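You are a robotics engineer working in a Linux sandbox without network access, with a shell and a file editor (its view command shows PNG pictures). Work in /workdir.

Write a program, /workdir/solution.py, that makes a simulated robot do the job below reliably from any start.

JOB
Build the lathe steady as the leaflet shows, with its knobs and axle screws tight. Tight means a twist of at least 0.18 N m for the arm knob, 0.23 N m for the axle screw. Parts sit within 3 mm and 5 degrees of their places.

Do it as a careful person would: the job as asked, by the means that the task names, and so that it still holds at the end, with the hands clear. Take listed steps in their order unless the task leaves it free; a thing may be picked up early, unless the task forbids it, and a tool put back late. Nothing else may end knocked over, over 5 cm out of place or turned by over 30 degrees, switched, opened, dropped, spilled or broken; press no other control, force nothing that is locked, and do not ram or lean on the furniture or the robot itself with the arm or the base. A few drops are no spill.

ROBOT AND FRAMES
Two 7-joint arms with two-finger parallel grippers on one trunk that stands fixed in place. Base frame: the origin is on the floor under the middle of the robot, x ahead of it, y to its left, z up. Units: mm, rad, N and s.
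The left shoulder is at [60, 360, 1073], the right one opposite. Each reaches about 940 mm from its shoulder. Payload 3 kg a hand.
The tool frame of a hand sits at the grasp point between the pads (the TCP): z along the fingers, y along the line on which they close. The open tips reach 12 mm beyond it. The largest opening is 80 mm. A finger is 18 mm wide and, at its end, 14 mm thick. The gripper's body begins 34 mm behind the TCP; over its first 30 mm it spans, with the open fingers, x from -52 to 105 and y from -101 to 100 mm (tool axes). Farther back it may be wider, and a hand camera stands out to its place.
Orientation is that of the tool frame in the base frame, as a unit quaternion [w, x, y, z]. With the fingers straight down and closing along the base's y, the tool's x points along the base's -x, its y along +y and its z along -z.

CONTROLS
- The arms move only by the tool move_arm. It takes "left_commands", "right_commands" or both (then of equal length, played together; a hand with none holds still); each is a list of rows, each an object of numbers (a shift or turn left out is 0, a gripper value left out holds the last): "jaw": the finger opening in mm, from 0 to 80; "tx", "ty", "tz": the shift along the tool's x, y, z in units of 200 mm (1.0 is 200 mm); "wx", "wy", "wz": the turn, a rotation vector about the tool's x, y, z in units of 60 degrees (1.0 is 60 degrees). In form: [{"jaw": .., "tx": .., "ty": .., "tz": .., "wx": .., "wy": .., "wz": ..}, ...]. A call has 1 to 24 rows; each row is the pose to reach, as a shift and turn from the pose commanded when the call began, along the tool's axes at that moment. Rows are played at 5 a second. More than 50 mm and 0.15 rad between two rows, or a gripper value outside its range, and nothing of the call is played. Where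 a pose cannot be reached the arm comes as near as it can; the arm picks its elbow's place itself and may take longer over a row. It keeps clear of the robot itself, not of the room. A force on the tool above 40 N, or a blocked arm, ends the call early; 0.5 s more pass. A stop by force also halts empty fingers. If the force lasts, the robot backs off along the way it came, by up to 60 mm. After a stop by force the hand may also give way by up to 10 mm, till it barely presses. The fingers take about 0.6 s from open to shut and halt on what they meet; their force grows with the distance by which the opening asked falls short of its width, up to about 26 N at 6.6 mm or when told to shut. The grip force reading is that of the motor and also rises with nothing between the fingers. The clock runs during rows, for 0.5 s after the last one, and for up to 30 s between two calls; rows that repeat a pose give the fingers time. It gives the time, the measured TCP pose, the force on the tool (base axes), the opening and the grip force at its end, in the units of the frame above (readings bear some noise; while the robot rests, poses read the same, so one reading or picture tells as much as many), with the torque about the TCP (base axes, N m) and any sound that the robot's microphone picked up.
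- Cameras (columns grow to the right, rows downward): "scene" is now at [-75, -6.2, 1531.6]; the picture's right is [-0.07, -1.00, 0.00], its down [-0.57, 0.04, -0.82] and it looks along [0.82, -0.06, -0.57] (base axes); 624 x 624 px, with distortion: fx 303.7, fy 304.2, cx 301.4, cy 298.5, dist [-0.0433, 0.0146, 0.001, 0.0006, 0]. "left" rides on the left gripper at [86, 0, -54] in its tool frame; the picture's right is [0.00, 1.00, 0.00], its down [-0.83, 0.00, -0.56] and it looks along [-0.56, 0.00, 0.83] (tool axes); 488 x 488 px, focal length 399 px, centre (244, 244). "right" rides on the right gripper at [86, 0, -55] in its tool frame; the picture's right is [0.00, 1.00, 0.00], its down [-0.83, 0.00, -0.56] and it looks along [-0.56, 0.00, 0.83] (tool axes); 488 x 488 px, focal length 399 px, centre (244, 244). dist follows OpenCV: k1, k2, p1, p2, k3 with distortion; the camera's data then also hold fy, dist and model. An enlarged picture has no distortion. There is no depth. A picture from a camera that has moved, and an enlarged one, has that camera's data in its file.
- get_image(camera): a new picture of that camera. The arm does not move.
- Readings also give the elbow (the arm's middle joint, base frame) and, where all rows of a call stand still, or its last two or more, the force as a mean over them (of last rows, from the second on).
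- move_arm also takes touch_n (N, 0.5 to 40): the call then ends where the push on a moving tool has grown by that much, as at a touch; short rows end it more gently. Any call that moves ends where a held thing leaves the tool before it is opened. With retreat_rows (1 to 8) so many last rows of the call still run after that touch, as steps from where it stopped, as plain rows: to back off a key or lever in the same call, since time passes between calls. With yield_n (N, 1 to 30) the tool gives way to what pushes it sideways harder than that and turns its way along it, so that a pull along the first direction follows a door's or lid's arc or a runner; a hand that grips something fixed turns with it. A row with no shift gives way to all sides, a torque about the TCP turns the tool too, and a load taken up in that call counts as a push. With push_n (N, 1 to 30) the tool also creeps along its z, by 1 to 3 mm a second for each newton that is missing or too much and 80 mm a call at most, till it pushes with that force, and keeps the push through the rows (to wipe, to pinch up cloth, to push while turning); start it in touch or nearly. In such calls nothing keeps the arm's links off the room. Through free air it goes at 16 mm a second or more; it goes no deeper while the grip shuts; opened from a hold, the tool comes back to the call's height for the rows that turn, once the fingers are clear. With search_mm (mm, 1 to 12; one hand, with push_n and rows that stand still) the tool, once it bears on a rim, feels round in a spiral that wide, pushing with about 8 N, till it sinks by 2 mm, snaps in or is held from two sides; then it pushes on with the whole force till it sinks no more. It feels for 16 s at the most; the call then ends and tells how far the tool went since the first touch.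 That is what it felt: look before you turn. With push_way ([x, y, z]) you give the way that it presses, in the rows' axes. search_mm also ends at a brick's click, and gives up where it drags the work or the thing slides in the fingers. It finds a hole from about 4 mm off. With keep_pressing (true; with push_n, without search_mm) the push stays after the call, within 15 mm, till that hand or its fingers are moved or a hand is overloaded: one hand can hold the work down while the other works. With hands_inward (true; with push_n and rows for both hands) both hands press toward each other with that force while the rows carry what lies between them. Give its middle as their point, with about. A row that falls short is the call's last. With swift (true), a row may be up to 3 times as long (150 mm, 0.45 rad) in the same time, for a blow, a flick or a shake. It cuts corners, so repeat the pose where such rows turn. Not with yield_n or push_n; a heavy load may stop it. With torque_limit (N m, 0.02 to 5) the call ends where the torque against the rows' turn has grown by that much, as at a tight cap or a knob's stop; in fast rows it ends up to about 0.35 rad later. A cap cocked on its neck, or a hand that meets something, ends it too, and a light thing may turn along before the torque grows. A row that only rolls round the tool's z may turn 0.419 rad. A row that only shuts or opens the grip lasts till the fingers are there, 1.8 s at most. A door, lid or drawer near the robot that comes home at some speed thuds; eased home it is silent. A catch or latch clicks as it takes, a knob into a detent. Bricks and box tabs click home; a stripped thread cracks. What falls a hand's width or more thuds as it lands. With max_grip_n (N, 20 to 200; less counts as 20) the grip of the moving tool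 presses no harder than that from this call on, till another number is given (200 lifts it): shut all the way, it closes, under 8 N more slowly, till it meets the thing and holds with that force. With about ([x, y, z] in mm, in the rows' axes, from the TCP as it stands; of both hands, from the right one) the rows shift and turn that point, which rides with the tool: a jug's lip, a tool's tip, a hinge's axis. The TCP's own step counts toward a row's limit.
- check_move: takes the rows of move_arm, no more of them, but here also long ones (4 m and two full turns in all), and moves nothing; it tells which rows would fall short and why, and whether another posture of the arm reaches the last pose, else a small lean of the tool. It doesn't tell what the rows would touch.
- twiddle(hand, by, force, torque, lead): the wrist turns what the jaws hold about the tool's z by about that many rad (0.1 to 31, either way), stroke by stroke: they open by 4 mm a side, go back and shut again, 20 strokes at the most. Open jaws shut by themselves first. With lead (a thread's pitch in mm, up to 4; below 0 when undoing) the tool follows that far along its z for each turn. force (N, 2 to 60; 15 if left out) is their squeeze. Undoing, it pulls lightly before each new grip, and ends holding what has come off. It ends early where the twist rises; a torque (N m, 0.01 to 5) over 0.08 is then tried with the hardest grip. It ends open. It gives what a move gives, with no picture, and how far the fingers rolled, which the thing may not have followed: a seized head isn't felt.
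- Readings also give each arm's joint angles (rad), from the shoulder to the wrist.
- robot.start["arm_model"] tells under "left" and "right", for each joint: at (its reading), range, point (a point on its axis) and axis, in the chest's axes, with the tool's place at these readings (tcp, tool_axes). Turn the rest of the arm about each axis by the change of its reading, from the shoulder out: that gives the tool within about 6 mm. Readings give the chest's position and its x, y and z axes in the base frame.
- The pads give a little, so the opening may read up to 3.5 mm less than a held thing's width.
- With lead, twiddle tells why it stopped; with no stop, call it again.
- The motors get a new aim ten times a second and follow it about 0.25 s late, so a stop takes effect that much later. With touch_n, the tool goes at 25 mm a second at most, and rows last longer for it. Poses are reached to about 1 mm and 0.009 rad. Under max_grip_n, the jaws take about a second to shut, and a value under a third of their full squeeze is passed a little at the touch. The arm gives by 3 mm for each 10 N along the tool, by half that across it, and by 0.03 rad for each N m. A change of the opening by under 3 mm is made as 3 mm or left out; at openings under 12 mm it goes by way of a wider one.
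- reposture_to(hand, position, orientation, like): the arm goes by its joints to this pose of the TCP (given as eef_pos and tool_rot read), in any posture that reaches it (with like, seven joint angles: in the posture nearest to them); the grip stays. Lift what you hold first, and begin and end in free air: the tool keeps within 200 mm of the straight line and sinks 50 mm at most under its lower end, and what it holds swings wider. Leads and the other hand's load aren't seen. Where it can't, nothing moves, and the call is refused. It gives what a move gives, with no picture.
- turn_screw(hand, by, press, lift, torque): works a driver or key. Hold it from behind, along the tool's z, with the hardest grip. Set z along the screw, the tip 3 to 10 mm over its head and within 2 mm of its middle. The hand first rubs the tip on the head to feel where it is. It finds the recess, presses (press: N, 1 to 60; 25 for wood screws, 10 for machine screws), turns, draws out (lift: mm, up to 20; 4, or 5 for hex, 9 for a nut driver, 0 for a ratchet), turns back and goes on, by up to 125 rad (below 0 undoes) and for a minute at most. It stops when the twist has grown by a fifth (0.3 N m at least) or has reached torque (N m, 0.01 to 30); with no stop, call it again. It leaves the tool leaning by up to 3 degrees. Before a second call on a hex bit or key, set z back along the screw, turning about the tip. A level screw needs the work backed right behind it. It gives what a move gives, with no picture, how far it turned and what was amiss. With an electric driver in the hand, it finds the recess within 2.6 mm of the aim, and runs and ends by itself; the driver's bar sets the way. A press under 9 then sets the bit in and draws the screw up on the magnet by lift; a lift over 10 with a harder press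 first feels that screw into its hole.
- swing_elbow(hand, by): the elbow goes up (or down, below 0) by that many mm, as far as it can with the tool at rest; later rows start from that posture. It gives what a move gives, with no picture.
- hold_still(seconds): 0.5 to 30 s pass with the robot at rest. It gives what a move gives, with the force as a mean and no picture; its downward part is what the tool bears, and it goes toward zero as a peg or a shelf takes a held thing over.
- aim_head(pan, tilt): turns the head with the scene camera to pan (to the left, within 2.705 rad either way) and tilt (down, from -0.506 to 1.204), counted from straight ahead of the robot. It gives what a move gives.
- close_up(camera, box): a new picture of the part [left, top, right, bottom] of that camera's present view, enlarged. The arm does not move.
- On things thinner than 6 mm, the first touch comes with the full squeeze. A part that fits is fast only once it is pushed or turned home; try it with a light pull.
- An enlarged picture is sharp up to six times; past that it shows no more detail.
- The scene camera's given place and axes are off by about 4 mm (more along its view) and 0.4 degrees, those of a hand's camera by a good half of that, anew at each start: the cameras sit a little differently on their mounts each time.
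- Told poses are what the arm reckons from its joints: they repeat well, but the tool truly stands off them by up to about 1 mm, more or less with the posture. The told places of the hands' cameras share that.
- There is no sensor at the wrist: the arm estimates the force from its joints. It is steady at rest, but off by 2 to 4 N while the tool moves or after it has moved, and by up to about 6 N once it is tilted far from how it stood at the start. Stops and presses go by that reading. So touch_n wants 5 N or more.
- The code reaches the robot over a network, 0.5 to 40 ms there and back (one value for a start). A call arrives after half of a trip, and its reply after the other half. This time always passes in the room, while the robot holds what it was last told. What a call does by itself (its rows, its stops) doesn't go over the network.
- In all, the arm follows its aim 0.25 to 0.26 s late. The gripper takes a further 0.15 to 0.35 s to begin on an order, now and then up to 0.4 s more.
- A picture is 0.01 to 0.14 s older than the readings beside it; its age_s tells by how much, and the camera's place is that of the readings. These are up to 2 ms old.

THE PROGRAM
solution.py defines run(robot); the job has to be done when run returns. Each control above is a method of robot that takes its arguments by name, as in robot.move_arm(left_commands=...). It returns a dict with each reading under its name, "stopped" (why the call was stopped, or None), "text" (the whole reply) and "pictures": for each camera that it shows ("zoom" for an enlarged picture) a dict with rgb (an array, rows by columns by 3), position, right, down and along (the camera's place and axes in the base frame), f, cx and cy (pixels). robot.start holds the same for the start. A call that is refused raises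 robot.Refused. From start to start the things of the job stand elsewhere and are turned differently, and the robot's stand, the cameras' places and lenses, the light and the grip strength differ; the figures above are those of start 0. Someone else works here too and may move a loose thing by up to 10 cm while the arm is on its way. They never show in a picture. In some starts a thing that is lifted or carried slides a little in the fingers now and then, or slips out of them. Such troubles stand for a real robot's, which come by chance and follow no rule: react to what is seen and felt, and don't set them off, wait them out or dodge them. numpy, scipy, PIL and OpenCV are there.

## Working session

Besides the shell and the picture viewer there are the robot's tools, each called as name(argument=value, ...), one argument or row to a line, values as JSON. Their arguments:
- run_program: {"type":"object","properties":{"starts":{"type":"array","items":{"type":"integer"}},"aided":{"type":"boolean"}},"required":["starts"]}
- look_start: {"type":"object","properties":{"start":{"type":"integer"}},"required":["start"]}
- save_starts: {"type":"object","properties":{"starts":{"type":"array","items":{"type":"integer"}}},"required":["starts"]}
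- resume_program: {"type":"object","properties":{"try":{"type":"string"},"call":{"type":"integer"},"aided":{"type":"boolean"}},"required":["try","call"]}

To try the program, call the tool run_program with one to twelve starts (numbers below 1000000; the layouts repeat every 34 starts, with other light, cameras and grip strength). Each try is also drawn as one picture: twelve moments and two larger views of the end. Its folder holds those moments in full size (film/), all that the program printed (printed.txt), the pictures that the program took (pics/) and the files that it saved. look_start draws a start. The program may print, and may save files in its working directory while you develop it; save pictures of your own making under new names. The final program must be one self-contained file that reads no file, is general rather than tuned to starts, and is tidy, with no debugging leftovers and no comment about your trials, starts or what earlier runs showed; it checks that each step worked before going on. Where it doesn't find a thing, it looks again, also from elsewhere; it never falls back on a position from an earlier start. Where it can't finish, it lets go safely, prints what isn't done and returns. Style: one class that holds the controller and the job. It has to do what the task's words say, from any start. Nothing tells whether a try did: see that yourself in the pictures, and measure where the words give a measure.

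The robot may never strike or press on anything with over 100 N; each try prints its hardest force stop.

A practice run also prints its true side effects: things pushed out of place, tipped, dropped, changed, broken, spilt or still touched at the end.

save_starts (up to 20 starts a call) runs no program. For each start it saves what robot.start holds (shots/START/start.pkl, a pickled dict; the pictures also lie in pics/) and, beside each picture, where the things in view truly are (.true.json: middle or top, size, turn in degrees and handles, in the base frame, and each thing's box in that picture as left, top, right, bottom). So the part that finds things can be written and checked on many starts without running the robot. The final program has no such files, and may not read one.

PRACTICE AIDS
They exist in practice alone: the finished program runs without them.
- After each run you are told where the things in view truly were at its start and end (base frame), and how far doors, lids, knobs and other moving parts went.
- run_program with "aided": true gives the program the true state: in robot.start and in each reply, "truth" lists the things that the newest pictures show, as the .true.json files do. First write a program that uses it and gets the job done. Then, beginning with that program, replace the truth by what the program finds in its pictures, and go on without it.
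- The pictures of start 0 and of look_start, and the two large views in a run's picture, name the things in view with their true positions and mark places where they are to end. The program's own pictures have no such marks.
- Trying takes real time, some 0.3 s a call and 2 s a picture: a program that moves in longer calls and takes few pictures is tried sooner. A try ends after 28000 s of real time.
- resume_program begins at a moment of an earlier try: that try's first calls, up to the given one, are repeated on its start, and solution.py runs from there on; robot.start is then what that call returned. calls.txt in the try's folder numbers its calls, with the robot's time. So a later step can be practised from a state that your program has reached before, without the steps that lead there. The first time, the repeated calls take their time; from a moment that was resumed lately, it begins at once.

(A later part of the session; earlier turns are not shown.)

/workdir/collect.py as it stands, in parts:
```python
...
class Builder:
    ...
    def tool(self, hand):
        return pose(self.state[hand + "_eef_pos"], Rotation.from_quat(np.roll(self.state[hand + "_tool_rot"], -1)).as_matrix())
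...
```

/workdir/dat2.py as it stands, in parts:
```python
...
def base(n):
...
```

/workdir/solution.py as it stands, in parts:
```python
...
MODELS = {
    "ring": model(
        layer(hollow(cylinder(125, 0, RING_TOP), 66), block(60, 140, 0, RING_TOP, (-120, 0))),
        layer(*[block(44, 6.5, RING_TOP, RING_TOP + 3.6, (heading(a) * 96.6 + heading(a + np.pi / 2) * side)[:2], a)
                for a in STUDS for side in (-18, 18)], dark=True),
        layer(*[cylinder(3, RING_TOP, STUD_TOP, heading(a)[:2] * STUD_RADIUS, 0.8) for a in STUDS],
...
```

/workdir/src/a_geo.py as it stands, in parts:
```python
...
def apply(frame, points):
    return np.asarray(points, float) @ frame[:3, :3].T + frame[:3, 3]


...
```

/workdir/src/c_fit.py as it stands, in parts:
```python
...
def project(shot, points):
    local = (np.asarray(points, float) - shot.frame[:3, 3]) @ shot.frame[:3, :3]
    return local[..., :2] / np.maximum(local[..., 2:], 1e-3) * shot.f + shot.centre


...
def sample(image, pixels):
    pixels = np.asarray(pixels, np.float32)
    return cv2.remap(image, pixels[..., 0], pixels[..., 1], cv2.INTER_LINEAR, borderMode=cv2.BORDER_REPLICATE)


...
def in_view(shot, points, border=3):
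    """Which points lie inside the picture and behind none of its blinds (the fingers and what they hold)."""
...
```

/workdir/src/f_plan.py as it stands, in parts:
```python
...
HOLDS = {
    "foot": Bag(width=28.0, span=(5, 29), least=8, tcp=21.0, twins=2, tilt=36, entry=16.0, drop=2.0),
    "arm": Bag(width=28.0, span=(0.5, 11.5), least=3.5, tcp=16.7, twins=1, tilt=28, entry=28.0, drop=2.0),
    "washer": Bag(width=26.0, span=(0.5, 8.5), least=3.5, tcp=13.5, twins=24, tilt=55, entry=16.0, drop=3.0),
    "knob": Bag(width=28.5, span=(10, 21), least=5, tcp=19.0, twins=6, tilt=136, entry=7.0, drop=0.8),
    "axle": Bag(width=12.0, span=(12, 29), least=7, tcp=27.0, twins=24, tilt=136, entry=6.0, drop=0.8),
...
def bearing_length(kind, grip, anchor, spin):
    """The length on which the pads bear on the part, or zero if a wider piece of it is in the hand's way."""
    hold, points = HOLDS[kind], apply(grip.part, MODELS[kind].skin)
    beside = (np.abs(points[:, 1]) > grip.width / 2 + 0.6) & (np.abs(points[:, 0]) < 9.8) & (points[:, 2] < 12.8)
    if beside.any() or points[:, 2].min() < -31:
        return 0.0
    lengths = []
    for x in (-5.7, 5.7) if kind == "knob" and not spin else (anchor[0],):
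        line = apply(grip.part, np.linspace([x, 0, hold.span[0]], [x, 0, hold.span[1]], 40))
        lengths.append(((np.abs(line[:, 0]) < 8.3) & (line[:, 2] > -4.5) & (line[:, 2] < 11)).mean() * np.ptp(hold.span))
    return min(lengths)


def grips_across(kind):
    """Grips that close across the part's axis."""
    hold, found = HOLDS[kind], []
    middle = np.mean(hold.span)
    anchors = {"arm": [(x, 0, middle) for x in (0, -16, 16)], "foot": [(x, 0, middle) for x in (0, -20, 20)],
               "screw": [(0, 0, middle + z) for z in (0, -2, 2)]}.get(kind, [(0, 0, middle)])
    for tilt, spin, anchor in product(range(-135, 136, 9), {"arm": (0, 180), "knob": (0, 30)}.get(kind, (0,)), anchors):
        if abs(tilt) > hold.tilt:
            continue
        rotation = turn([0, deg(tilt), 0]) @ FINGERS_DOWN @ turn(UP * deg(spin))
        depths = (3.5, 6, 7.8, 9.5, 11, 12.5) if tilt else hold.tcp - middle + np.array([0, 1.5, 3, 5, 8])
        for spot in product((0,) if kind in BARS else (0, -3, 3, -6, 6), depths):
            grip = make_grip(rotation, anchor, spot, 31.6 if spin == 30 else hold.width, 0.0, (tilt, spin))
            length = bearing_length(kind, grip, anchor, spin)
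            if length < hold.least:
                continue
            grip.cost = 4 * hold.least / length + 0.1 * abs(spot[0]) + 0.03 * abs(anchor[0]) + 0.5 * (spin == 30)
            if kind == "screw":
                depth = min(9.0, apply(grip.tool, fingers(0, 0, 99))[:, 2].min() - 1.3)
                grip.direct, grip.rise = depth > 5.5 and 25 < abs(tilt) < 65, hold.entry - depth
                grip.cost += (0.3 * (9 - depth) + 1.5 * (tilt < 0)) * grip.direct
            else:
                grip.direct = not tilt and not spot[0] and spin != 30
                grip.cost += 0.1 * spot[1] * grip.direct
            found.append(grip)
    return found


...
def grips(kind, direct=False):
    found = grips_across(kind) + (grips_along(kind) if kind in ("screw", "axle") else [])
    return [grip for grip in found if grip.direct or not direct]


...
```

```bash
cd /workdir; cat xb.py; cat dat.py; ls runs; ls start0/pics; head -c 2500 all_truth.txt
```

```text
LOG=open('log.txt','w')
np.set_printoptions(precision=2,suppress=True,linewidth=200)
def log(*a): print(*a,file=LOG,flush=True)
CAMS={'left': np.array([-1.51, -0.08, -1.71,  1.97, -0.72,  6.74]), 'right': np.array([-1.35, -3.6 ,  2.42, -6.03,  1.82,  1.2 ])}
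def desc(F):
    return 'p%s ax%s yaw%.1f'%(F[:3,3],F[:3,2].round(3),np.degrees(bearing(F[:3,0])))
class X:
    def __init__(s,robot): s.robot=robot; s.r=robot.start; s.n=0; s.cover=[]
    def call(s,name,**k):
        r=getattr(s.robot,name)(**k); s.n+=1
        if 'left_eef_pos' in r: s.r=r
        s.last=r
        return r
    def tool(s,h):
        w,x,y,z=s.r[h+'_tool_rot']; return pose(s.r[h+'_eef_pos'],Rotation.from_quat([x,y,z,w]).as_matrix())
    def show(s,h,tag=''):
        r=s.r; log(s.n,tag,'t',r['t'],desc(s.tool(h)),'F',r[h+'_wrist_force'],'T',r[h+'_ft_torque'],'w',r[h+'_gripper_width'],r[h+'_grasp_force'],r['stopped'] or '',[l for l in r['text'].split('\n') if not l.startswith(('stops so','stopped in','t:','left_','right_','chest','head')) and 'joints allow' not in l and 'truth' not in l] or '')
    def rows(s,h,T,jaw=None,step=45,hold=0):
        A=s.tool(h); D=inverse(A)@T; w=turn_vector(D[:3,:3]); dp=D[:3,3]
        n=int(max(1,np.ceil(np.linalg.norm(dp)/step),np.ceil(np.linalg.norm(w)/0.14)))
        rows=[]
        for i in list(range(1,n+1))+[n]*hold:
            row=dict(zip(('tx','ty','tz','wx','wy','wz'),map(float,np.r_[dp/200,w/(np.pi/3)]*i/n)))
            if jaw is not None: row['jaw']=float(jaw)
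            rows.append(row)
        return rows
    def move(s,h,T=None,jaw=None,step=45,hold=0,d=None,**k):
        if T is None: T=s.tool(h)
        if d is not None: T=shifted(T,np.array(d,float))
        while True:
            rows=s.rows(h,T,jaw,step,hold); r=s.call('move_arm',**{h+'_commands':rows[:24]},**k)
            if len(rows)<=24 or r['stopped']: return r
    def exact(s,h,T,tol=0.3):
        up=s.tool(h)[:3,3]-T[:3,3]
        for i in (0.5,0):
            s.move(h,T,d=unit(up)*min(np.linalg.norm(up),10)*i); D=inverse(s.tool(h))@T
        log('  exact',i,D[:3,3],np.degrees(turn_vector(D[:3,:3])))
    def jaw(s,h,j,**k): return s.call('move_arm',**{h+'_commands':[{'jaw':float(j)}]*2},**k)
    def shot(s,h,box=None):
        r=s.call('close_up',camera=h,box=box) if box else s.call('get_image',camera=h)
        p=r['pictures']['zoom' if box else h]; rgb=np.asarray(p['rgb']); U,_,V=np.linalg.svd(np.c_[p['right'],p['down'],p['along']]); c=CAMS[h]
        t=Bag(frame=pose(p['position'],U@V)@pose(c[:3],turn(c[3:]/1000)),f=p['f'],centre=np.array([p['cx'],p['cy']])-0.5,image=rgb.astype(np.float32),size=np.array(rgb.shape[1::-1]),free=np.ones(rgb.shape[:2],np.uint8))
        w=s.r[h+'_gripper_width']/2; T=s.tool(h)
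        for sg in (1,-1): paint(t.free,project(t,apply(T,block(20,16,-34,13,(0,sg*(w+7))).cloud)),0)
        return t
    def fit(s,shot,kind,F,doubt,reach=3,cover=(),save=True):
        m=MODELS[kind]; r=fit([shot],m.layers,F,doubt,reach,cover,m.middle); log('  fit',kind,desc(r.pose),'match %.2f'%r.match,r.seen)
        im=shot.image.astype(np.uint8); P,_,_=outline(shot,m.layers,r.pose,cover,3)
        for u in project(shot,apply(r.pose,P)): im[int(u[1]+.5),int(u[0]+.5)]=(255,0,255)
        cv2.imwrite('f%03d_%s.png'%(s.n,kind),im[...,::-1])
        return r.pose
    def pick(s,h,kind,F,yaw,zg,opening,off=(0,0),grip=None,lift=60):
        """look, then vertical grasp; zg = TCP height in part frame"""
        T=tool_pose(apply(F,[*off,zg]),yaw)
        s.move(h,shifted(s.tool(h),UP*max(0,880-s.tool(h)[2,3])))
        s.move(h,shifted(T,UP*(880-T[2,3])),jaw=opening); s.move(h,T,d=[0,0,60]); sh=s.shot(h)
        F=s.fit(sh,kind,F,[4,4,0.7,0,0,.1 if kind in('arm','foot','knob') else 0],6)
        if kind in('arm','foot'): yaw=yaw+wrap(bearing(F[:3,0])-yaw,np.pi)
        if kind=='knob': yaw=yaw+wrap(bearing(F[:3,0])-yaw,np.pi/3)
        T=tool_pose(apply(F,[*off,zg]),yaw); s.move(h,T,d=[0,0,10]); s.exact(h,T,0.5); s.jaw(h,0,**(grip or {})); s.show(h,'grip')
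        G=inverse(s.tool(h))@F; G[1,3]=0; s.move(h,d=[0,0,lift]); log('  predicted',desc(G))
        G=inverse(s.tool(h))@s.fit(s.shot(h),kind,s.tool(h)@G,[1,1,1,.03,.03,.03],2); log('  in hand  ',desc(G)); return G
    def put(s,h,kind,G,seat,z0,touch=8,over=3):
        T=s.ring@seat@inverse(G); s.move(h,shifted(s.tool(h),UP*(890-s.tool(h)[2,3]))); s.move(h,shifted(T,UP*(890-T[2,3]))); s.move(h,T,d=[0,0,z0+25])
        s.ring=s.fit(s.shot(h),'ring',s.ring,[3,3,1,0,0,.03],4,[placed(s.tool(h)@G,b) for b in MODELS[kind].solids]+s.cover)
        T=s.ring@seat@inverse(G); s.move(h,T,d=[0,0,z0+12]); s.exact(h,shifted(T,UP*(z0+2))); s.show(h,'above'); s.shot(h)
        s.move(h,T,d=[0,0,-over],step=3,touch_n=touch); s.show(h,'down'); log('  short by',s.tool(h)[:3,3]-T[:3,3]); s.shot(h); return T
    def around(s,h,G,seat,yaw):
        """seat turned about its z so that the tool has this yaw"""
        T=s.ring@seat@inverse(G); return seat@level_pose([0,0,0],wrap(yaw-bearing(-T[:3,0])))
    def path(s,h,Ts,jaw=None,**k):
        while Ts:
            A=inverse(s.tool(h)); rows=[]
            for T in Ts[:24]:
                D=A@T; rows.append(dict(zip(('tx','ty','tz','wx','wy','wz'),map(float,np.r_[D[:3,3]/200,turn_vector(D[:3,:3])/(np.pi/3)]))))
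            s.call('move_arm',**{h+'_commands':rows},**k); Ts=Ts[24:]
    def glide(s,h,p,yaw0,yaw1,lean0=(0,0),lean1=(0,0),**k):
        p0=s.tool(h)[:3,3]; p=np.array(p,float); l0=heading(deg(lean0[1]))*deg(lean0[0]); l1=heading(deg(lean1[1]))*deg(lean1[0])
        n=int(np.ceil(max(np.linalg.norm(p-p0)/45,(abs(deg(yaw1-yaw0))+np.linalg.norm(l1-l0))/0.135)))
        s.path(h,[tool_pose(p0+(p-p0)*t,deg(yaw0+(yaw1-yaw0)*t),np.linalg.norm(l0+(l1-l0)*t),bearing(l0+(l1-l0)*t)) for t in np.arange(1,n+1)/n],**k)
    def zoom(s,h,P,half):
        c=apply(inverse(s.tool(h)),P)-[86,0,-54]; u=244+399*np.array([c[1],-.8274*c[0]-.5616*c[2]])/(-.5616*c[0]+.8274*c[2]); u=np.clip(u,half,488-half)
        return s.shot(h,[int(u[0]-half),int(u[1]-half),int(u[0]+half),int(u[1]+half)])
exec(open('/workdir/dev.py').read())
import pickle,time,glob
np.set_printoptions(precision=2,suppress=True,linewidth=200)
def told(p):
    l,_,r=np.linalg.svd(np.c_[p["right"],p["down"],p["along"]]); return pose(p["position"],l@r)
def mk(ds):
    d=ds[0]; p=d['p']; im=[np.asarray(e['p']['rgb']) for e in ds]
    rgb=im[0] if len(im)==1 else np.vstack([np.hstack(im[:2]),np.hstack(im[2:])])
    s=Bag(frame=told(p),f=p['f'],centre=np.array([p['cx'],p['cy']])-0.5,image=rgb.astype(np.float32),size=np.array(rgb.shape[1::-1]),free=np.ones(rgb.shape[:2],np.uint8),screen=None,blinds=[placed(d['tool'],b) for b in finger_blocks(d['jaw'])],tool=d['tool'],jaw=d['jaw'],hand=d['hand'],tag=d['tag'],q=d['q'])
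    for sg in (1,-1): paint(s.free,project(s,apply(s.tool,np.vstack([block(20,16,-8,13,(0,sg*(s.jaw/2+7))).cloud,block(20,37,-34,-33,(0,sg*(s.jaw/2+17))).cloud]))),0)
    return s
def data(n):
    D=pickle.load(open(glob.glob(f'/workdir/runs/02[23]_start{n}/data.pkl')[0],'rb')); shots=[]; i=0; L=D['data']; truth={}
    while i<len(L):
        k=4 if L[i]['box'] else 1; shots.append(mk(L[i:i+k])); i+=k
    for d in L:
        for t in d['truth'] or []: truth[(t['name'],tuple(np.round(t.get('centre',t.get('center',t.get('middle'))))))]=t
    return shots,list(truth.values()),D
M0=pose([86,0,-54.5],np.array([[0,1,0],[-.8274,0,-.5616],[-.5616,0,.8274]]).T)
def prepared(n):
    import os
    f=f'/workdir/pics/prep{n}.pkl'
    if os.path.exists(f): return pickle.load(open(f,'rb'))
    shots,truth,D=data(n); views=[]; rings=[]
    for h in HANDS:
        S=[s for s in shots if s.hand==h and s.tag=='far']; fits=[]
        for s in S:
            s.frame=s.tool@M0; F=D['ring']
            for r in (8,2): f1=fit([s],MODELS['ring'].layers,F,[4,4,4,.01,.01,.01],r); F=f1.pose
            fits.append(f1)
        c=calibrate(fits,M0); rings.append(c.ring); print(n,h,c.ring[:3,3],round(c.error,2))
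        for s in shots:
            if s.hand==h and s.tag.startswith('view'):
                i=[k for k,d in enumerate(D['data']) if d['tag']==s.tag]
                s.image=stitch([np.asarray(D['data'][k]['p']['rgb'],np.float32) for k in i]).astype(np.float32); s.tool=D['data'][i[2]]['tool']; s.frame=s.tool@c.mount; views.append(s)
    views.sort(key=lambda s:s.frame[1,3]); out=(views,truth,level_pose(rings[0][:3,3]/2+rings[1][:3,3]/2,bearing(rings[0][:3,0])))
    pickle.dump(out,open(f,'wb')); return out
STARTS=(11,12,13,14,15,16,17,4)
002_start1
003_start0
004_start0
005_start0
006_start0
007_start0
008_start1
008_start10
008_start2
008_start3
008_start4
008_start5
008_start6
008_start7
008_start8
008_start9
009_start0
010_start0
011_start0
012_start0
013_start0
014_start0
015_start0
016_start0
017_start0
018_start0
019_start0
020_start0
021_start0
022_start11
022_start12
022_start13
022_start14
022_start15
022_start16
022_start17
022_start4
000_left.json
000_left.png
000_right.json
000_right.png
000_scene.json
000_scene.png
--- 0
   arm knob [882.0, 332.0, 760.0] yaw -11.0 tilt 0 [749.0, 771.0] 
   axle screw [790.0, -481.0, 746.0] yaw 155.0 tilt 80 [730.0, 762.0] 
   brass axle [751.0, -444.0, 764.0] yaw -178.0 tilt 0 [749.0, 779.0] 
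   brass axle [826.0, -280.0, 764.0] yaw -69.0 tilt 0 [749.0, 779.0] 
   brass axle [831.0, -323.0, 764.0] yaw 82.0 tilt 0 [749.0, 779.0] 
   clamp washer [592.0, 214.0, 750.0] yaw 93.0 tilt 30 [739.0, 760.0] 
   clamp washer [811.0, 132.0, 753.0] yaw -50.0 tilt 0 [749.0, 758.0] 
   clamp washer [900.0, 260.0, 753.0] yaw -52.0 tilt 0 [749.0, 758.0] 
   slotted arm [629.0, 373.0, 752.0] yaw 88.0 tilt 6 [740.0, 765.0] 
   slotted arm [695.0, 275.0, 755.0] yaw -90.0 tilt 0 [749.0, 761.0] 
   slotted arm [755.0, 275.0, 755.0] yaw -90.0 tilt 0 [749.0, 761.0] 
   steady foot [804.0, 264.0, 764.0] yaw 89.0 tilt 0 [749.0, 779.0] 
   steady ring [755.0, -50.0, 772.0] yaw -90.0 tilt 0 [749.0, 795.0] 
   steady wheel [608.0, -292.0, 758.0] yaw 27.0 tilt 0 [749.0, 767.0] 
   steady wheel [719.0, -496.0, 749.0] yaw 165.0 tilt 0 [740.0, 758.0] 
   steady wheel [736.0, -310.0, 758.0] yaw -134.0 tilt 0 [749.0, 767.0] 
--- 1
   arm knob [872.0, 277.0, 760.0] yaw -20.0 tilt 0 [749.0, 771.0] 
   axle screw [798.0, -371.0, 755.0] yaw -63.0 tilt 79 [740.0, 770.0] 
   brass axle [666.0, -480.0, 755.0] yaw -147.0 tilt 0 [740.0, 770.0] 
   brass axle [678.0, -304.0, 757.0] yaw 0.0 tilt 99 [746.0, 767.0] 
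   brass axle [747.0, -384.0, 764.0] yaw 92.0 tilt 0 [749.0, 779.0] 
   clamp washer [602.0, 87.0, 753.0] yaw 57.0 tilt 0 [749.0, 758.0] 
   clamp washer [759.0, 165.0, 753.0] yaw 8.0 tilt 0 [749.0, 758.0] 
   clamp washer [842.0, 168.0, 753.0] yaw 168.0 tilt 0 [749.0, 758.0] 
   slotted arm [635.0, 275.0, 755.0] yaw -90.0 tilt 0 [749.0, 761.0] 
   slotted arm [695.0, 275.0, 755.0] yaw -90.0 tilt 0 [749.0, 761.0] 
   slotted arm [755.0, 275.0, 755.0] yaw -90.0 tilt 0 [749.0, 761.0] 
   steady foot [710.0, 378.0, 755.0] yaw 11.0 tilt 0 [740.0, 770.0] 
   steady ring [755.0, -50.0, 772.0] yaw -90.0 tilt 0 [749.0, 795.0] 
   steady wheel [635.0, -272.0, 758.0] yaw -90.0 tilt 0 [749.0, 767.0] 
   steady wheel [750.0, -501.0, 749.0] yaw -83.0 tilt 0 [740.0, 758.0] 
   steady wheel [919.0, -468.0, 749.0] yaw 79.0 tilt 0 [740.0, 758.0] 
--- 2
   arm knob [808.0, 174.0, 760.0] yaw 146.0 tilt 0 [749.0, 771.0] 
   axle screw [640.0, -384.0, 755.0] yaw -70.0 tilt 79 [740.0, 770.0] 
   brass axle [607.0, -479.0, 755.0] yaw 169.0 tilt 0 [740.0, 770.0] 
   brass axle [688.0, -439.0,
```

View /workdir/start0/pics/000_scene.png

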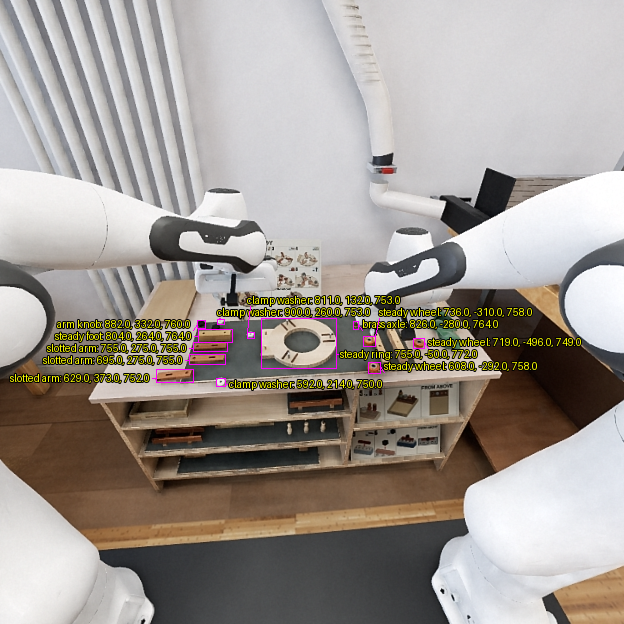

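```bash
cd /workdir; ls runs/010_start0/pics | head -40; ls runs/009_start0/pics | head -60; python3 - <<'E'
exec(open('/workdir/dat2.py').read())
# plan view mosaic of one layout
for n in (12,):
    S=base(n); out=np.zeros((460,1150,3),np.uint8)
    xs=np.linspace(990,530,460); ys=np.linspace(S.board[1,3]+575,S.board[1,3]-575,1150)
    P=np.stack([*np.meshgrid(xs,ys,indexing='ij'),np.full((460,1150),755.)],-1)
    best=np.full((460,1150),1e9)
    for s in S.tiles:
        ok=in_view(s,P,0); d=np.abs(P[...,1]-s.frame[1,3]); m=ok&(d<best)
        out[m]=sample(s.image,project(s,P))[m]; best[m]=d[m]
    Image.fromarray(out).save('/workdir/pics/m.png')
E
```

```text
000_left.json
000_left.png
000_right.json
000_right.png
000_scene.json
000_scene.png
004_right.json
004_right.png
007_right.json
007_right.png
011_right.json
011_right.png
013_right.json
013_right.png
015_right.json
015_right.png
019_right.json
019_right.png
021_right.json
021_right.png
024_right.json
024_right.png
027_left.json
027_left.png
030_zoom.json
030_zoom.png
032_zoom.json
032_zoom.png
033_left.json
033_left.png
045_right.json
045_right.png
000_left.json
000_left.png
000_right.json
000_right.png
000_scene.json
000_scene.png
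018_zoom.json
018_zoom.png
020_zoom.json
020_zoom.png
022_zoom.json
022_zoom.png
025_zoom.json
025_zoom.png
027_zoom.json
027_zoom.png
029_zoom.json
029_zoom.png
033_zoom.json
033_zoom.png
035_zoom.json
035_zoom.png
037_zoom.json
037_zoom.png
040_zoom.json
040_zoom.png
042_zoom.json
042_zoom.png
044_zoom.json
044_zoom.png
```

View /workdir/pics/m.png

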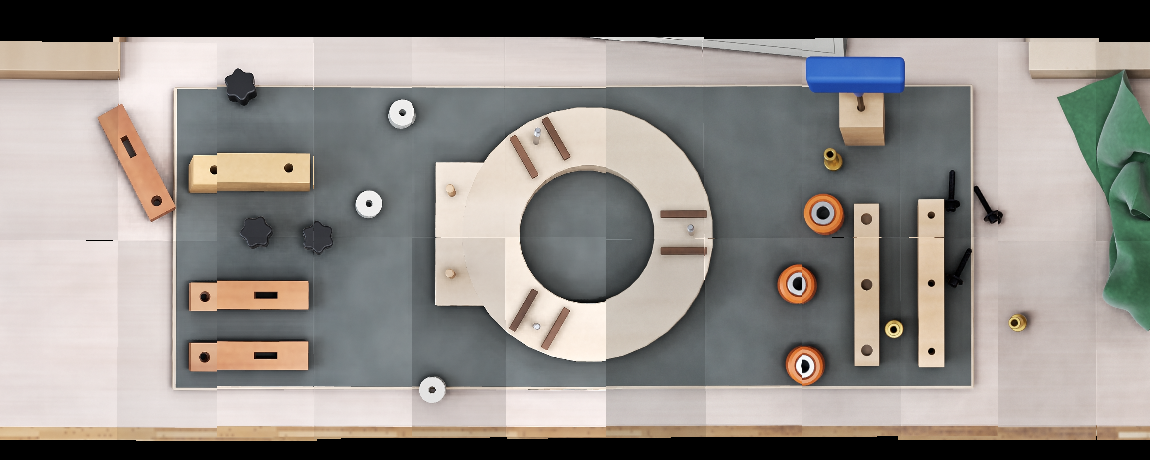

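```bash
cd /workdir; cut -c1-330 runs/018_start0/log.txt | tail -22; echo; cut -c1-520 runs/019_start0/log.txt | tail -12; echo; cut -c1-420 runs/020_start0/log.txt | head -14; echo;  cut -c1-480 runs/021_start0/log.txt | tail -8
```

```text
  fit wheel p[718.75 -39.22 782.37] ax[-0. -0.  1.] yaw-0.0 match 0.75 106
  fit screw p[696.84 -51.95 838.8 ] ax[ 0. -0.  1.] yaw-149.7 match 0.92 28
p[-12.08   0.    22.09] ax[ 0.79  0.   -0.61] yaw180.0 p[-12.36  -0.86  23.54] ax[ 0.79 -0.   -0.61] yaw180.0
11 down t 201.5 p[709.2 -44.6 826.5] ax[ 0.69  0.4  -0.61] yaw29.6 F [-2.7, 1.2, 3.2] T [-0.09, -0.1, 0.02] w 3.8 26.3 stopped in row 5 (right hand): the force on the tool changed by as much as was asked; the commanded pose now lies on the row's line, as far along as the tool got 
  at [0.05 0.16 1.63]
14 down t 205.1 p[710.8 -43.3 816.4] ax[ 0.69  0.4  -0.61] yaw29.6 F [-0.6, 0.7, 0.0] T [-0.09, -0.11, 0.05] w 3.8 26.2  
  at [-0.09  0.46 -8.47]
  fit screw p[718.47 -40.43 767.31] ax[-0. -0.  1.] yaw-0.0 match 0.58 51
  exact 0 [-0.33  0.17  0.57] [-0.24 -0.08  0.  ]
28 grip t 223.2 p[ 861.8 -341.6  857.3] ax[ 0.01 -0.   -1.  ] yaw-90.0 F [0.0, 0.2, -0.1] T [-0.11, -0.32, 0.26] w 20.0 25.9  
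  fit key p[ 800.86 -280.02  854.94] ax[ 0.   -0.03  1.  ] yaw90.3 match 0.37 117
p[-1.28  0.6  92.35] ax[ 0.03 -0.   -1.  ] yaw179.7

1 over t 229.7 p[717.9 -40.6 919. ] ax[-0. -0. -1.] yaw-149.4 F [-1.0, -1.7, -0.5] T [0.31, -0.2, 0.22] w 19.7 25.9  
2 turn t 284.4 p[721.5 -43.6 917.3] ax[ 0.01  0.02 -1.  ] yaw109.3 F [-1.8, 0.3, -1.8] T [0.08, -0.21, 0.17] w 19.7 25.7  ['turned: 4.904']
{'stopped': None, 't': 284.4, 'turned': 4.904}
4 turn t 340.3 p[722.9 -44.3 910.4] ax[-0.01  0.01 -1.  ] yaw103.4 F [-1.2, 0.9, -1.4] T [-0.19, -0.3, 0.25] w 19.7 25.9  ['turned: 15.08']
{'stopped': None, 't': 340.3, 'turned': 15.08}
6 turn t 384.5 p[724.8 -44.2 905. ] ax[-0.   -0.01 -1.  ] yaw-106.3 F [0.4, 1.9, -1.1] T [-0.01, 0.03, 0.23] w 19.7 26.0 the twist has grown ['turned: 3.526', 'stopped: the twist has grown']
{'stopped': 'the twist has grown', 't': 384.5, 'turned': 3.526}

ight_joint angles: [0.077, -0.122, 0.079, 2.424, 0.012, 0.84, 0.145]
right_elbow: [101.8, -350.0, 1397.0]
left joints allow a turn about the tool's z of: [0.175, -6.283]
chest position: [-0.1, 0.1, 1072.9]
chest axes: [[1.0, 0.0, 0.0], [0.0, 1.0, 0.0], [0.0, 0.0, 1.0]]
head pan, tilt: [-0.07, 0.606]
4 grip t 137.7 p[663.8  -7.2 808.9] ax[-0.   -0.01 -1.  ] yaw-130.2 F [0.2, 0.2, -0.5] T [-0.06, 0.11, -0.01] w 27.0 26.3  
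5 roll 5.2 [0.175, -6.283] t 142.2 p[663.3  -6.7 808.3] ax[-0.   -0.01 -1.  ] yaw-70.5 F [-2.9, -0.2, 0.4] T [0.16, 0.03, 0.0] w 27.0 26.2  
8 grip t 148.1 p[663.7  -6.6 807.8] ax[-0.01 -0.01 -1.  ] yaw-130.1 F [-0.4, -0.1, -1.3] T [-0.13, -0.13, -0.03] w 27.0 25.9  
9 roll 5.2 [3.316, -3.142] t 150.9 p[663.2  -6.8 807.5] ax[-0.01 -0.   -1.  ] yaw104.5 F [-0.3, 0.1, 0.9] T [-0.14, -0.07, 0.04] w 27.0 25.8 stopped in row 8 (left hand): the torque grew by the amount asked; the commanded pose is now the measured one 
0 yaw 102.7 [663.2  -6.8 807.5] [-0.14, -0.04, 0.04] [0.2, 0.5, -0.5] 27.0 None [('ring', -92.0), ('knob', -138.0)]
1 yaw 100.4 [663.2  -6.8 807.5] [-0.17, 0.02, -0.01] [1.5, 0.5, 0.8] 27.0 None 
2 yaw 98.2 [663.2  -6.8 807.4] [-0.01, 0.03, 0.06] [1.8, -1.1, -0.4] 27.0 None 
3 yaw 96.0 [663.2  -6.8 807.4] [-0.04, 0.05, 0.05] [1.9, -0.7, -1.1] 27.0 None [('ring', -92.0), ('knob', -144.0)]

18 yaw 80.8 [663.2  -6.1 805.9] 0.3 [0.2, 4.6, 0.6] 27.3 [] [('ring', -109.0, [736.0, -72.0, 772.0]), (' arm', 132.0, [676.0, -20.0, 773.0]), ('knob', -98.0, [664.0, -6.0, 799.0])]
19 yaw 77.7 [663.2  -6.  805.9] 0.35 [2.5, 1.6, 0.1] 27.3 [] 
20 yaw 75.0 [663.4  -6.6 805.9] 0.5 [3.4, 2.4, -0.7] 27.5 [] 
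21 yaw 72.0 [662.9  -6.4 805.9] 0.4 [3.1, 0.8, 0.1] 27.5 [] [('ring', -115.0, [729.0, -79.0, 772.0]), (' arm', 126.0, [675.0, -21.0, 773.0]), ('knob', -106.0, [663.0, -6.0, 799.0])]
22 yaw 69.4 [662.9  -5.9 805.9] 0.44 [-0.1, 3.1, 0.7] 27.5 [] 
23 yaw 66.5 [663.1  -6.3 805.8] 0.43 [1.5, 0.8, -1.4] 27.8 [] 
24 yaw 63.3 [663.4  -6.4 805.8] 0.42 [0.3, 4.2, 1.5] 27.8 [] [('ring', -121.0, [721.0, -85.0, 772.0]), (' arm', 120.0, [673.0, -22.0, 773.0]), ('knob', -113.0, [664.0, -6.0, 799.0])]
25 yaw 60.5 [663.4  -6.3 805.8] 0.43 [2.5, 2.3, 0.5] 27.8 [] 
```

```bash
cd /workdir; python3 - <<'E'
import re
p='src/f_plan.py'; s=open(p).read()
s=s.replace("(np.abs(points[:, 0]) < 9.8) & (points[:, 2] < 12.8)","(np.abs(points[:, 0]) < 9.2) & (points[:, 2] < 12.5)")
s=s.replace("""                grip.direct, grip.rise = depth > 5.5 and 25 < abs(tilt) < 65, hold.entry - depth
                grip.cost += (0.3 * (9 - depth) + 1.5 * (tilt < 0)) * grip.direct""","""                grip.direct, grip.rise = depth > 5.5 and 25 < abs(tilt) < 65, hold.entry - depth
                grip.cost += (0.3 * (9 - depth) + 1.5 * (tilt > 0)) * grip.direct""")
s=s.replace('"screw": [(0, 0, middle + z) for z in (0, -2, 2)]','"screw": [(0, 0, middle + z) for z in (-2, -1, 0, 1, 2)]')
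open(p,'w').write(s)
E
cat > t5.py <<'E'
exec(open('/workdir/dev.py').read())
import time,pickle
np.set_printoptions(precision=2,suppress=True,linewidth=200)
for k in HOLDS:
    t=time.time(); G=grips(k); D=grips(k,True); print(k,len(G),len(D),'%.1fs'%(time.time()-t),len(MODELS[k].skin))
    for g in sorted(D,key=lambda g:(g.family,g.cost))[:60 if k=='screw' else 2]:
        if k!='screw' or g.family[0]<0:
            P=apply(g.part,MODELS[k].skin); P=P[np.abs(P[:,1])>3.45]
            print('    ',g.family,g.tool[:3,3],'cost %.2f depth %.1f'%(g.cost,HOLDS[k].entry-g.rise), 'flange gap %.1f'%(np.maximum(np.abs(P[:,0])-9,P[:,2]-12).min()))
E
OMP_NUM_THREADS=1 python3 t5.py
```

```text
foot 113 15 0.0s 650
     (0, 0) [ 0.  0. 21.] cost 2.53 depth 16.0 flange gap -9.0
     (0, 0) [ 0.   0.  22.5] cost 2.68 depth 16.0 flange gap -9.0
arm 216 12 0.0s 470
     (0, 0) [ 0.   0.  16.7] cost 3.49 depth 28.0 flange gap -7.3
     (0, 0) [-16.    0.   16.7] cost 3.97 depth 28.0 flange gap -7.3
washer 306 2 0.0s 272
     (0, 0) [ 0.   0.  13.5] cost 3.23 depth 16.0 flange gap -7.5
     (0, 0) [ 0.  0. 15.] cost 4.23 depth 16.0 flange gap -6.0
knob 912 4 0.3s 936
     (0, 0) [ 0.  0. 19.] cost 2.17 depth 7.0 flange gap -7.7
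     (0, 0) [ 0.   0.  20.5] cost 2.32 depth 7.0 flange gap -7.7
axle 456 4 0.1s 334
     (0, 0) [ 0.  0. 27.] cost 2.85 depth 6.0 flange gap -9.0
     (0, 0) [ 0.   0.  28.5] cost 3.24 depth 6.0 flange gap -9.0
wheel 307 3 0.0s 652
     (0, 0) [ 0.  0. 17.] cost 2.92 depth 19.0 flange gap -7.6
     (0, 0) [ 0.   0.  18.5] cost 3.51 depth 19.0 flange gap -7.6
screw 1320 74 0.4s 270
     (-63, 0) [ 5.35  0.   23.22] cost 2.21 depth 8.5 flange gap 1.0
     (-63, 0) [ 6.95  0.   24.04] cost 2.32 depth 9.0 flange gap 1.0
     (-63, 0) [ 5.35  0.   22.22] cost 2.44 depth 7.5 flange gap 1.9
     (-63, 0) [ 6.95  0.   23.04] cost 2.44 depth 8.3 flange gap 1.9
     (-63, 0) [ 3.12  0.   22.09] cost 2.55 depth 7.3 flange gap 1.0
     (-63, 0) [ 5.35  0.   21.22] cost 2.74 depth 6.5 flange gap 2.8
     (-63, 0) [ 6.95  0.   22.04] cost 2.74 depth 7.3 flange gap 2.8
     (-63, 0) [ 3.12  0.   21.09] cost 2.78 depth 6.3 flange gap 1.9
     (-63, 0) [ 6.71  0.   22.55] cost 2.89 depth 7.8 flange gap 2.2
     (-63, 0) [ 8.46  0.   23.81] cost 2.96 depth 9.0 flange gap 1.9
     (-63, 0) [ 8.46  0.   24.81] cost 2.96 depth 9.0 flange gap 1.0
     (-63, 0) [ 4.48  0.   21.42] cost 3.06 depth 6.6 flange gap 2.2
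     (-63, 0) [ 8.46  0.   22.81] cost 3.09 depth 8.0 flange gap 2.8
     (-63, 0) [ 6.71  0.   21.55] cost 3.19 depth 6.8 flange gap 3.1
     (-63, 0) [ 4.48  0.   20.42] cost 3.28 depth 5.6 flange gap 3.1
     (-63, 0) [ 8.31  0.   23.37] cost 3.38 depth 8.6 flange gap 2.2
     (-63, 0) [ 6.71  0.   20.55] cost 3.40 depth 5.8 flange gap 4.0
     (-63, 0) [ 8.31  0.   22.37] cost 3.53 depth 7.6 flange gap 3.1
     (-63, 0) [ 8.31  0.   21.37] cost 3.83 depth 6.6 flange gap 4.0
     (-63, 0) [ 9.8   0.   23.49] cost 3.89 depth 8.7 flange gap 2.8
     (-63, 0) [ 8.31  0.   20.37] cost 4.13 depth 5.6 flange gap 4.9
     (-63, 0) [ 9.83  0.   22.14] cost 4.60 depth 7.4 flange gap 4.0
     (-63, 0) [ 9.67  0.   20.7 ] cost 5.33 depth 5.9 flange gap 5.2
     (-54, 0) [ 4.85  0.   22.03] cost 2.76 depth 6.4 flange gap 0.4
     (-54, 0) [ 6.31  0.   23.08] cost 2.78 depth 7.5 flange gap 0.4
     (-54, 0) [ 7.69  0.   24.08] cost 2.97 depth 8.4 flange gap 0.4
     (-54, 0) [ 6.62  0.   22.6 ] cost 3.33 depth 7.0 flange gap 1.0
     (-54, 0) [ 8.9   0.   24.97] cost 3.56 depth 9.0 flange gap 0.4
     (-54, 0) [ 8.07  0.   23.66] cost 3.73 depth 8.0 flange gap 1.0
     (-54, 0) [ 6.62  0.   21.6 ] cost 3.75 depth 6.0 flange gap 1.8
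     (-54, 0) [ 8.07  0.   22.66] cost 4.03 depth 7.0 flange gap 1.8
     (-54, 0) [ 8.07  0.   21.66] cost 4.33 depth 6.0 flange gap 2.6
     (-54, 0) [ 8.38  0.   21.17] cost 4.97 depth 5.5 flange gap 3.2
     (-54, 0) [ 9.45  0.   21.66] cost 5.00 depth 6.0 flange gap 3.4
     (-45, 0) [ 7.64  0.   21.89] cost 4.41 depth 5.7 flange gap 0.8
     (-45, 0) [ 8.84  0.   23.1 ] cost 4.73 depth 6.9 flange gap 0.8
     (-45, 0) [ 8.49  0.   22.5 ] cost 4.95 depth 6.4 flange gap 1.0
```

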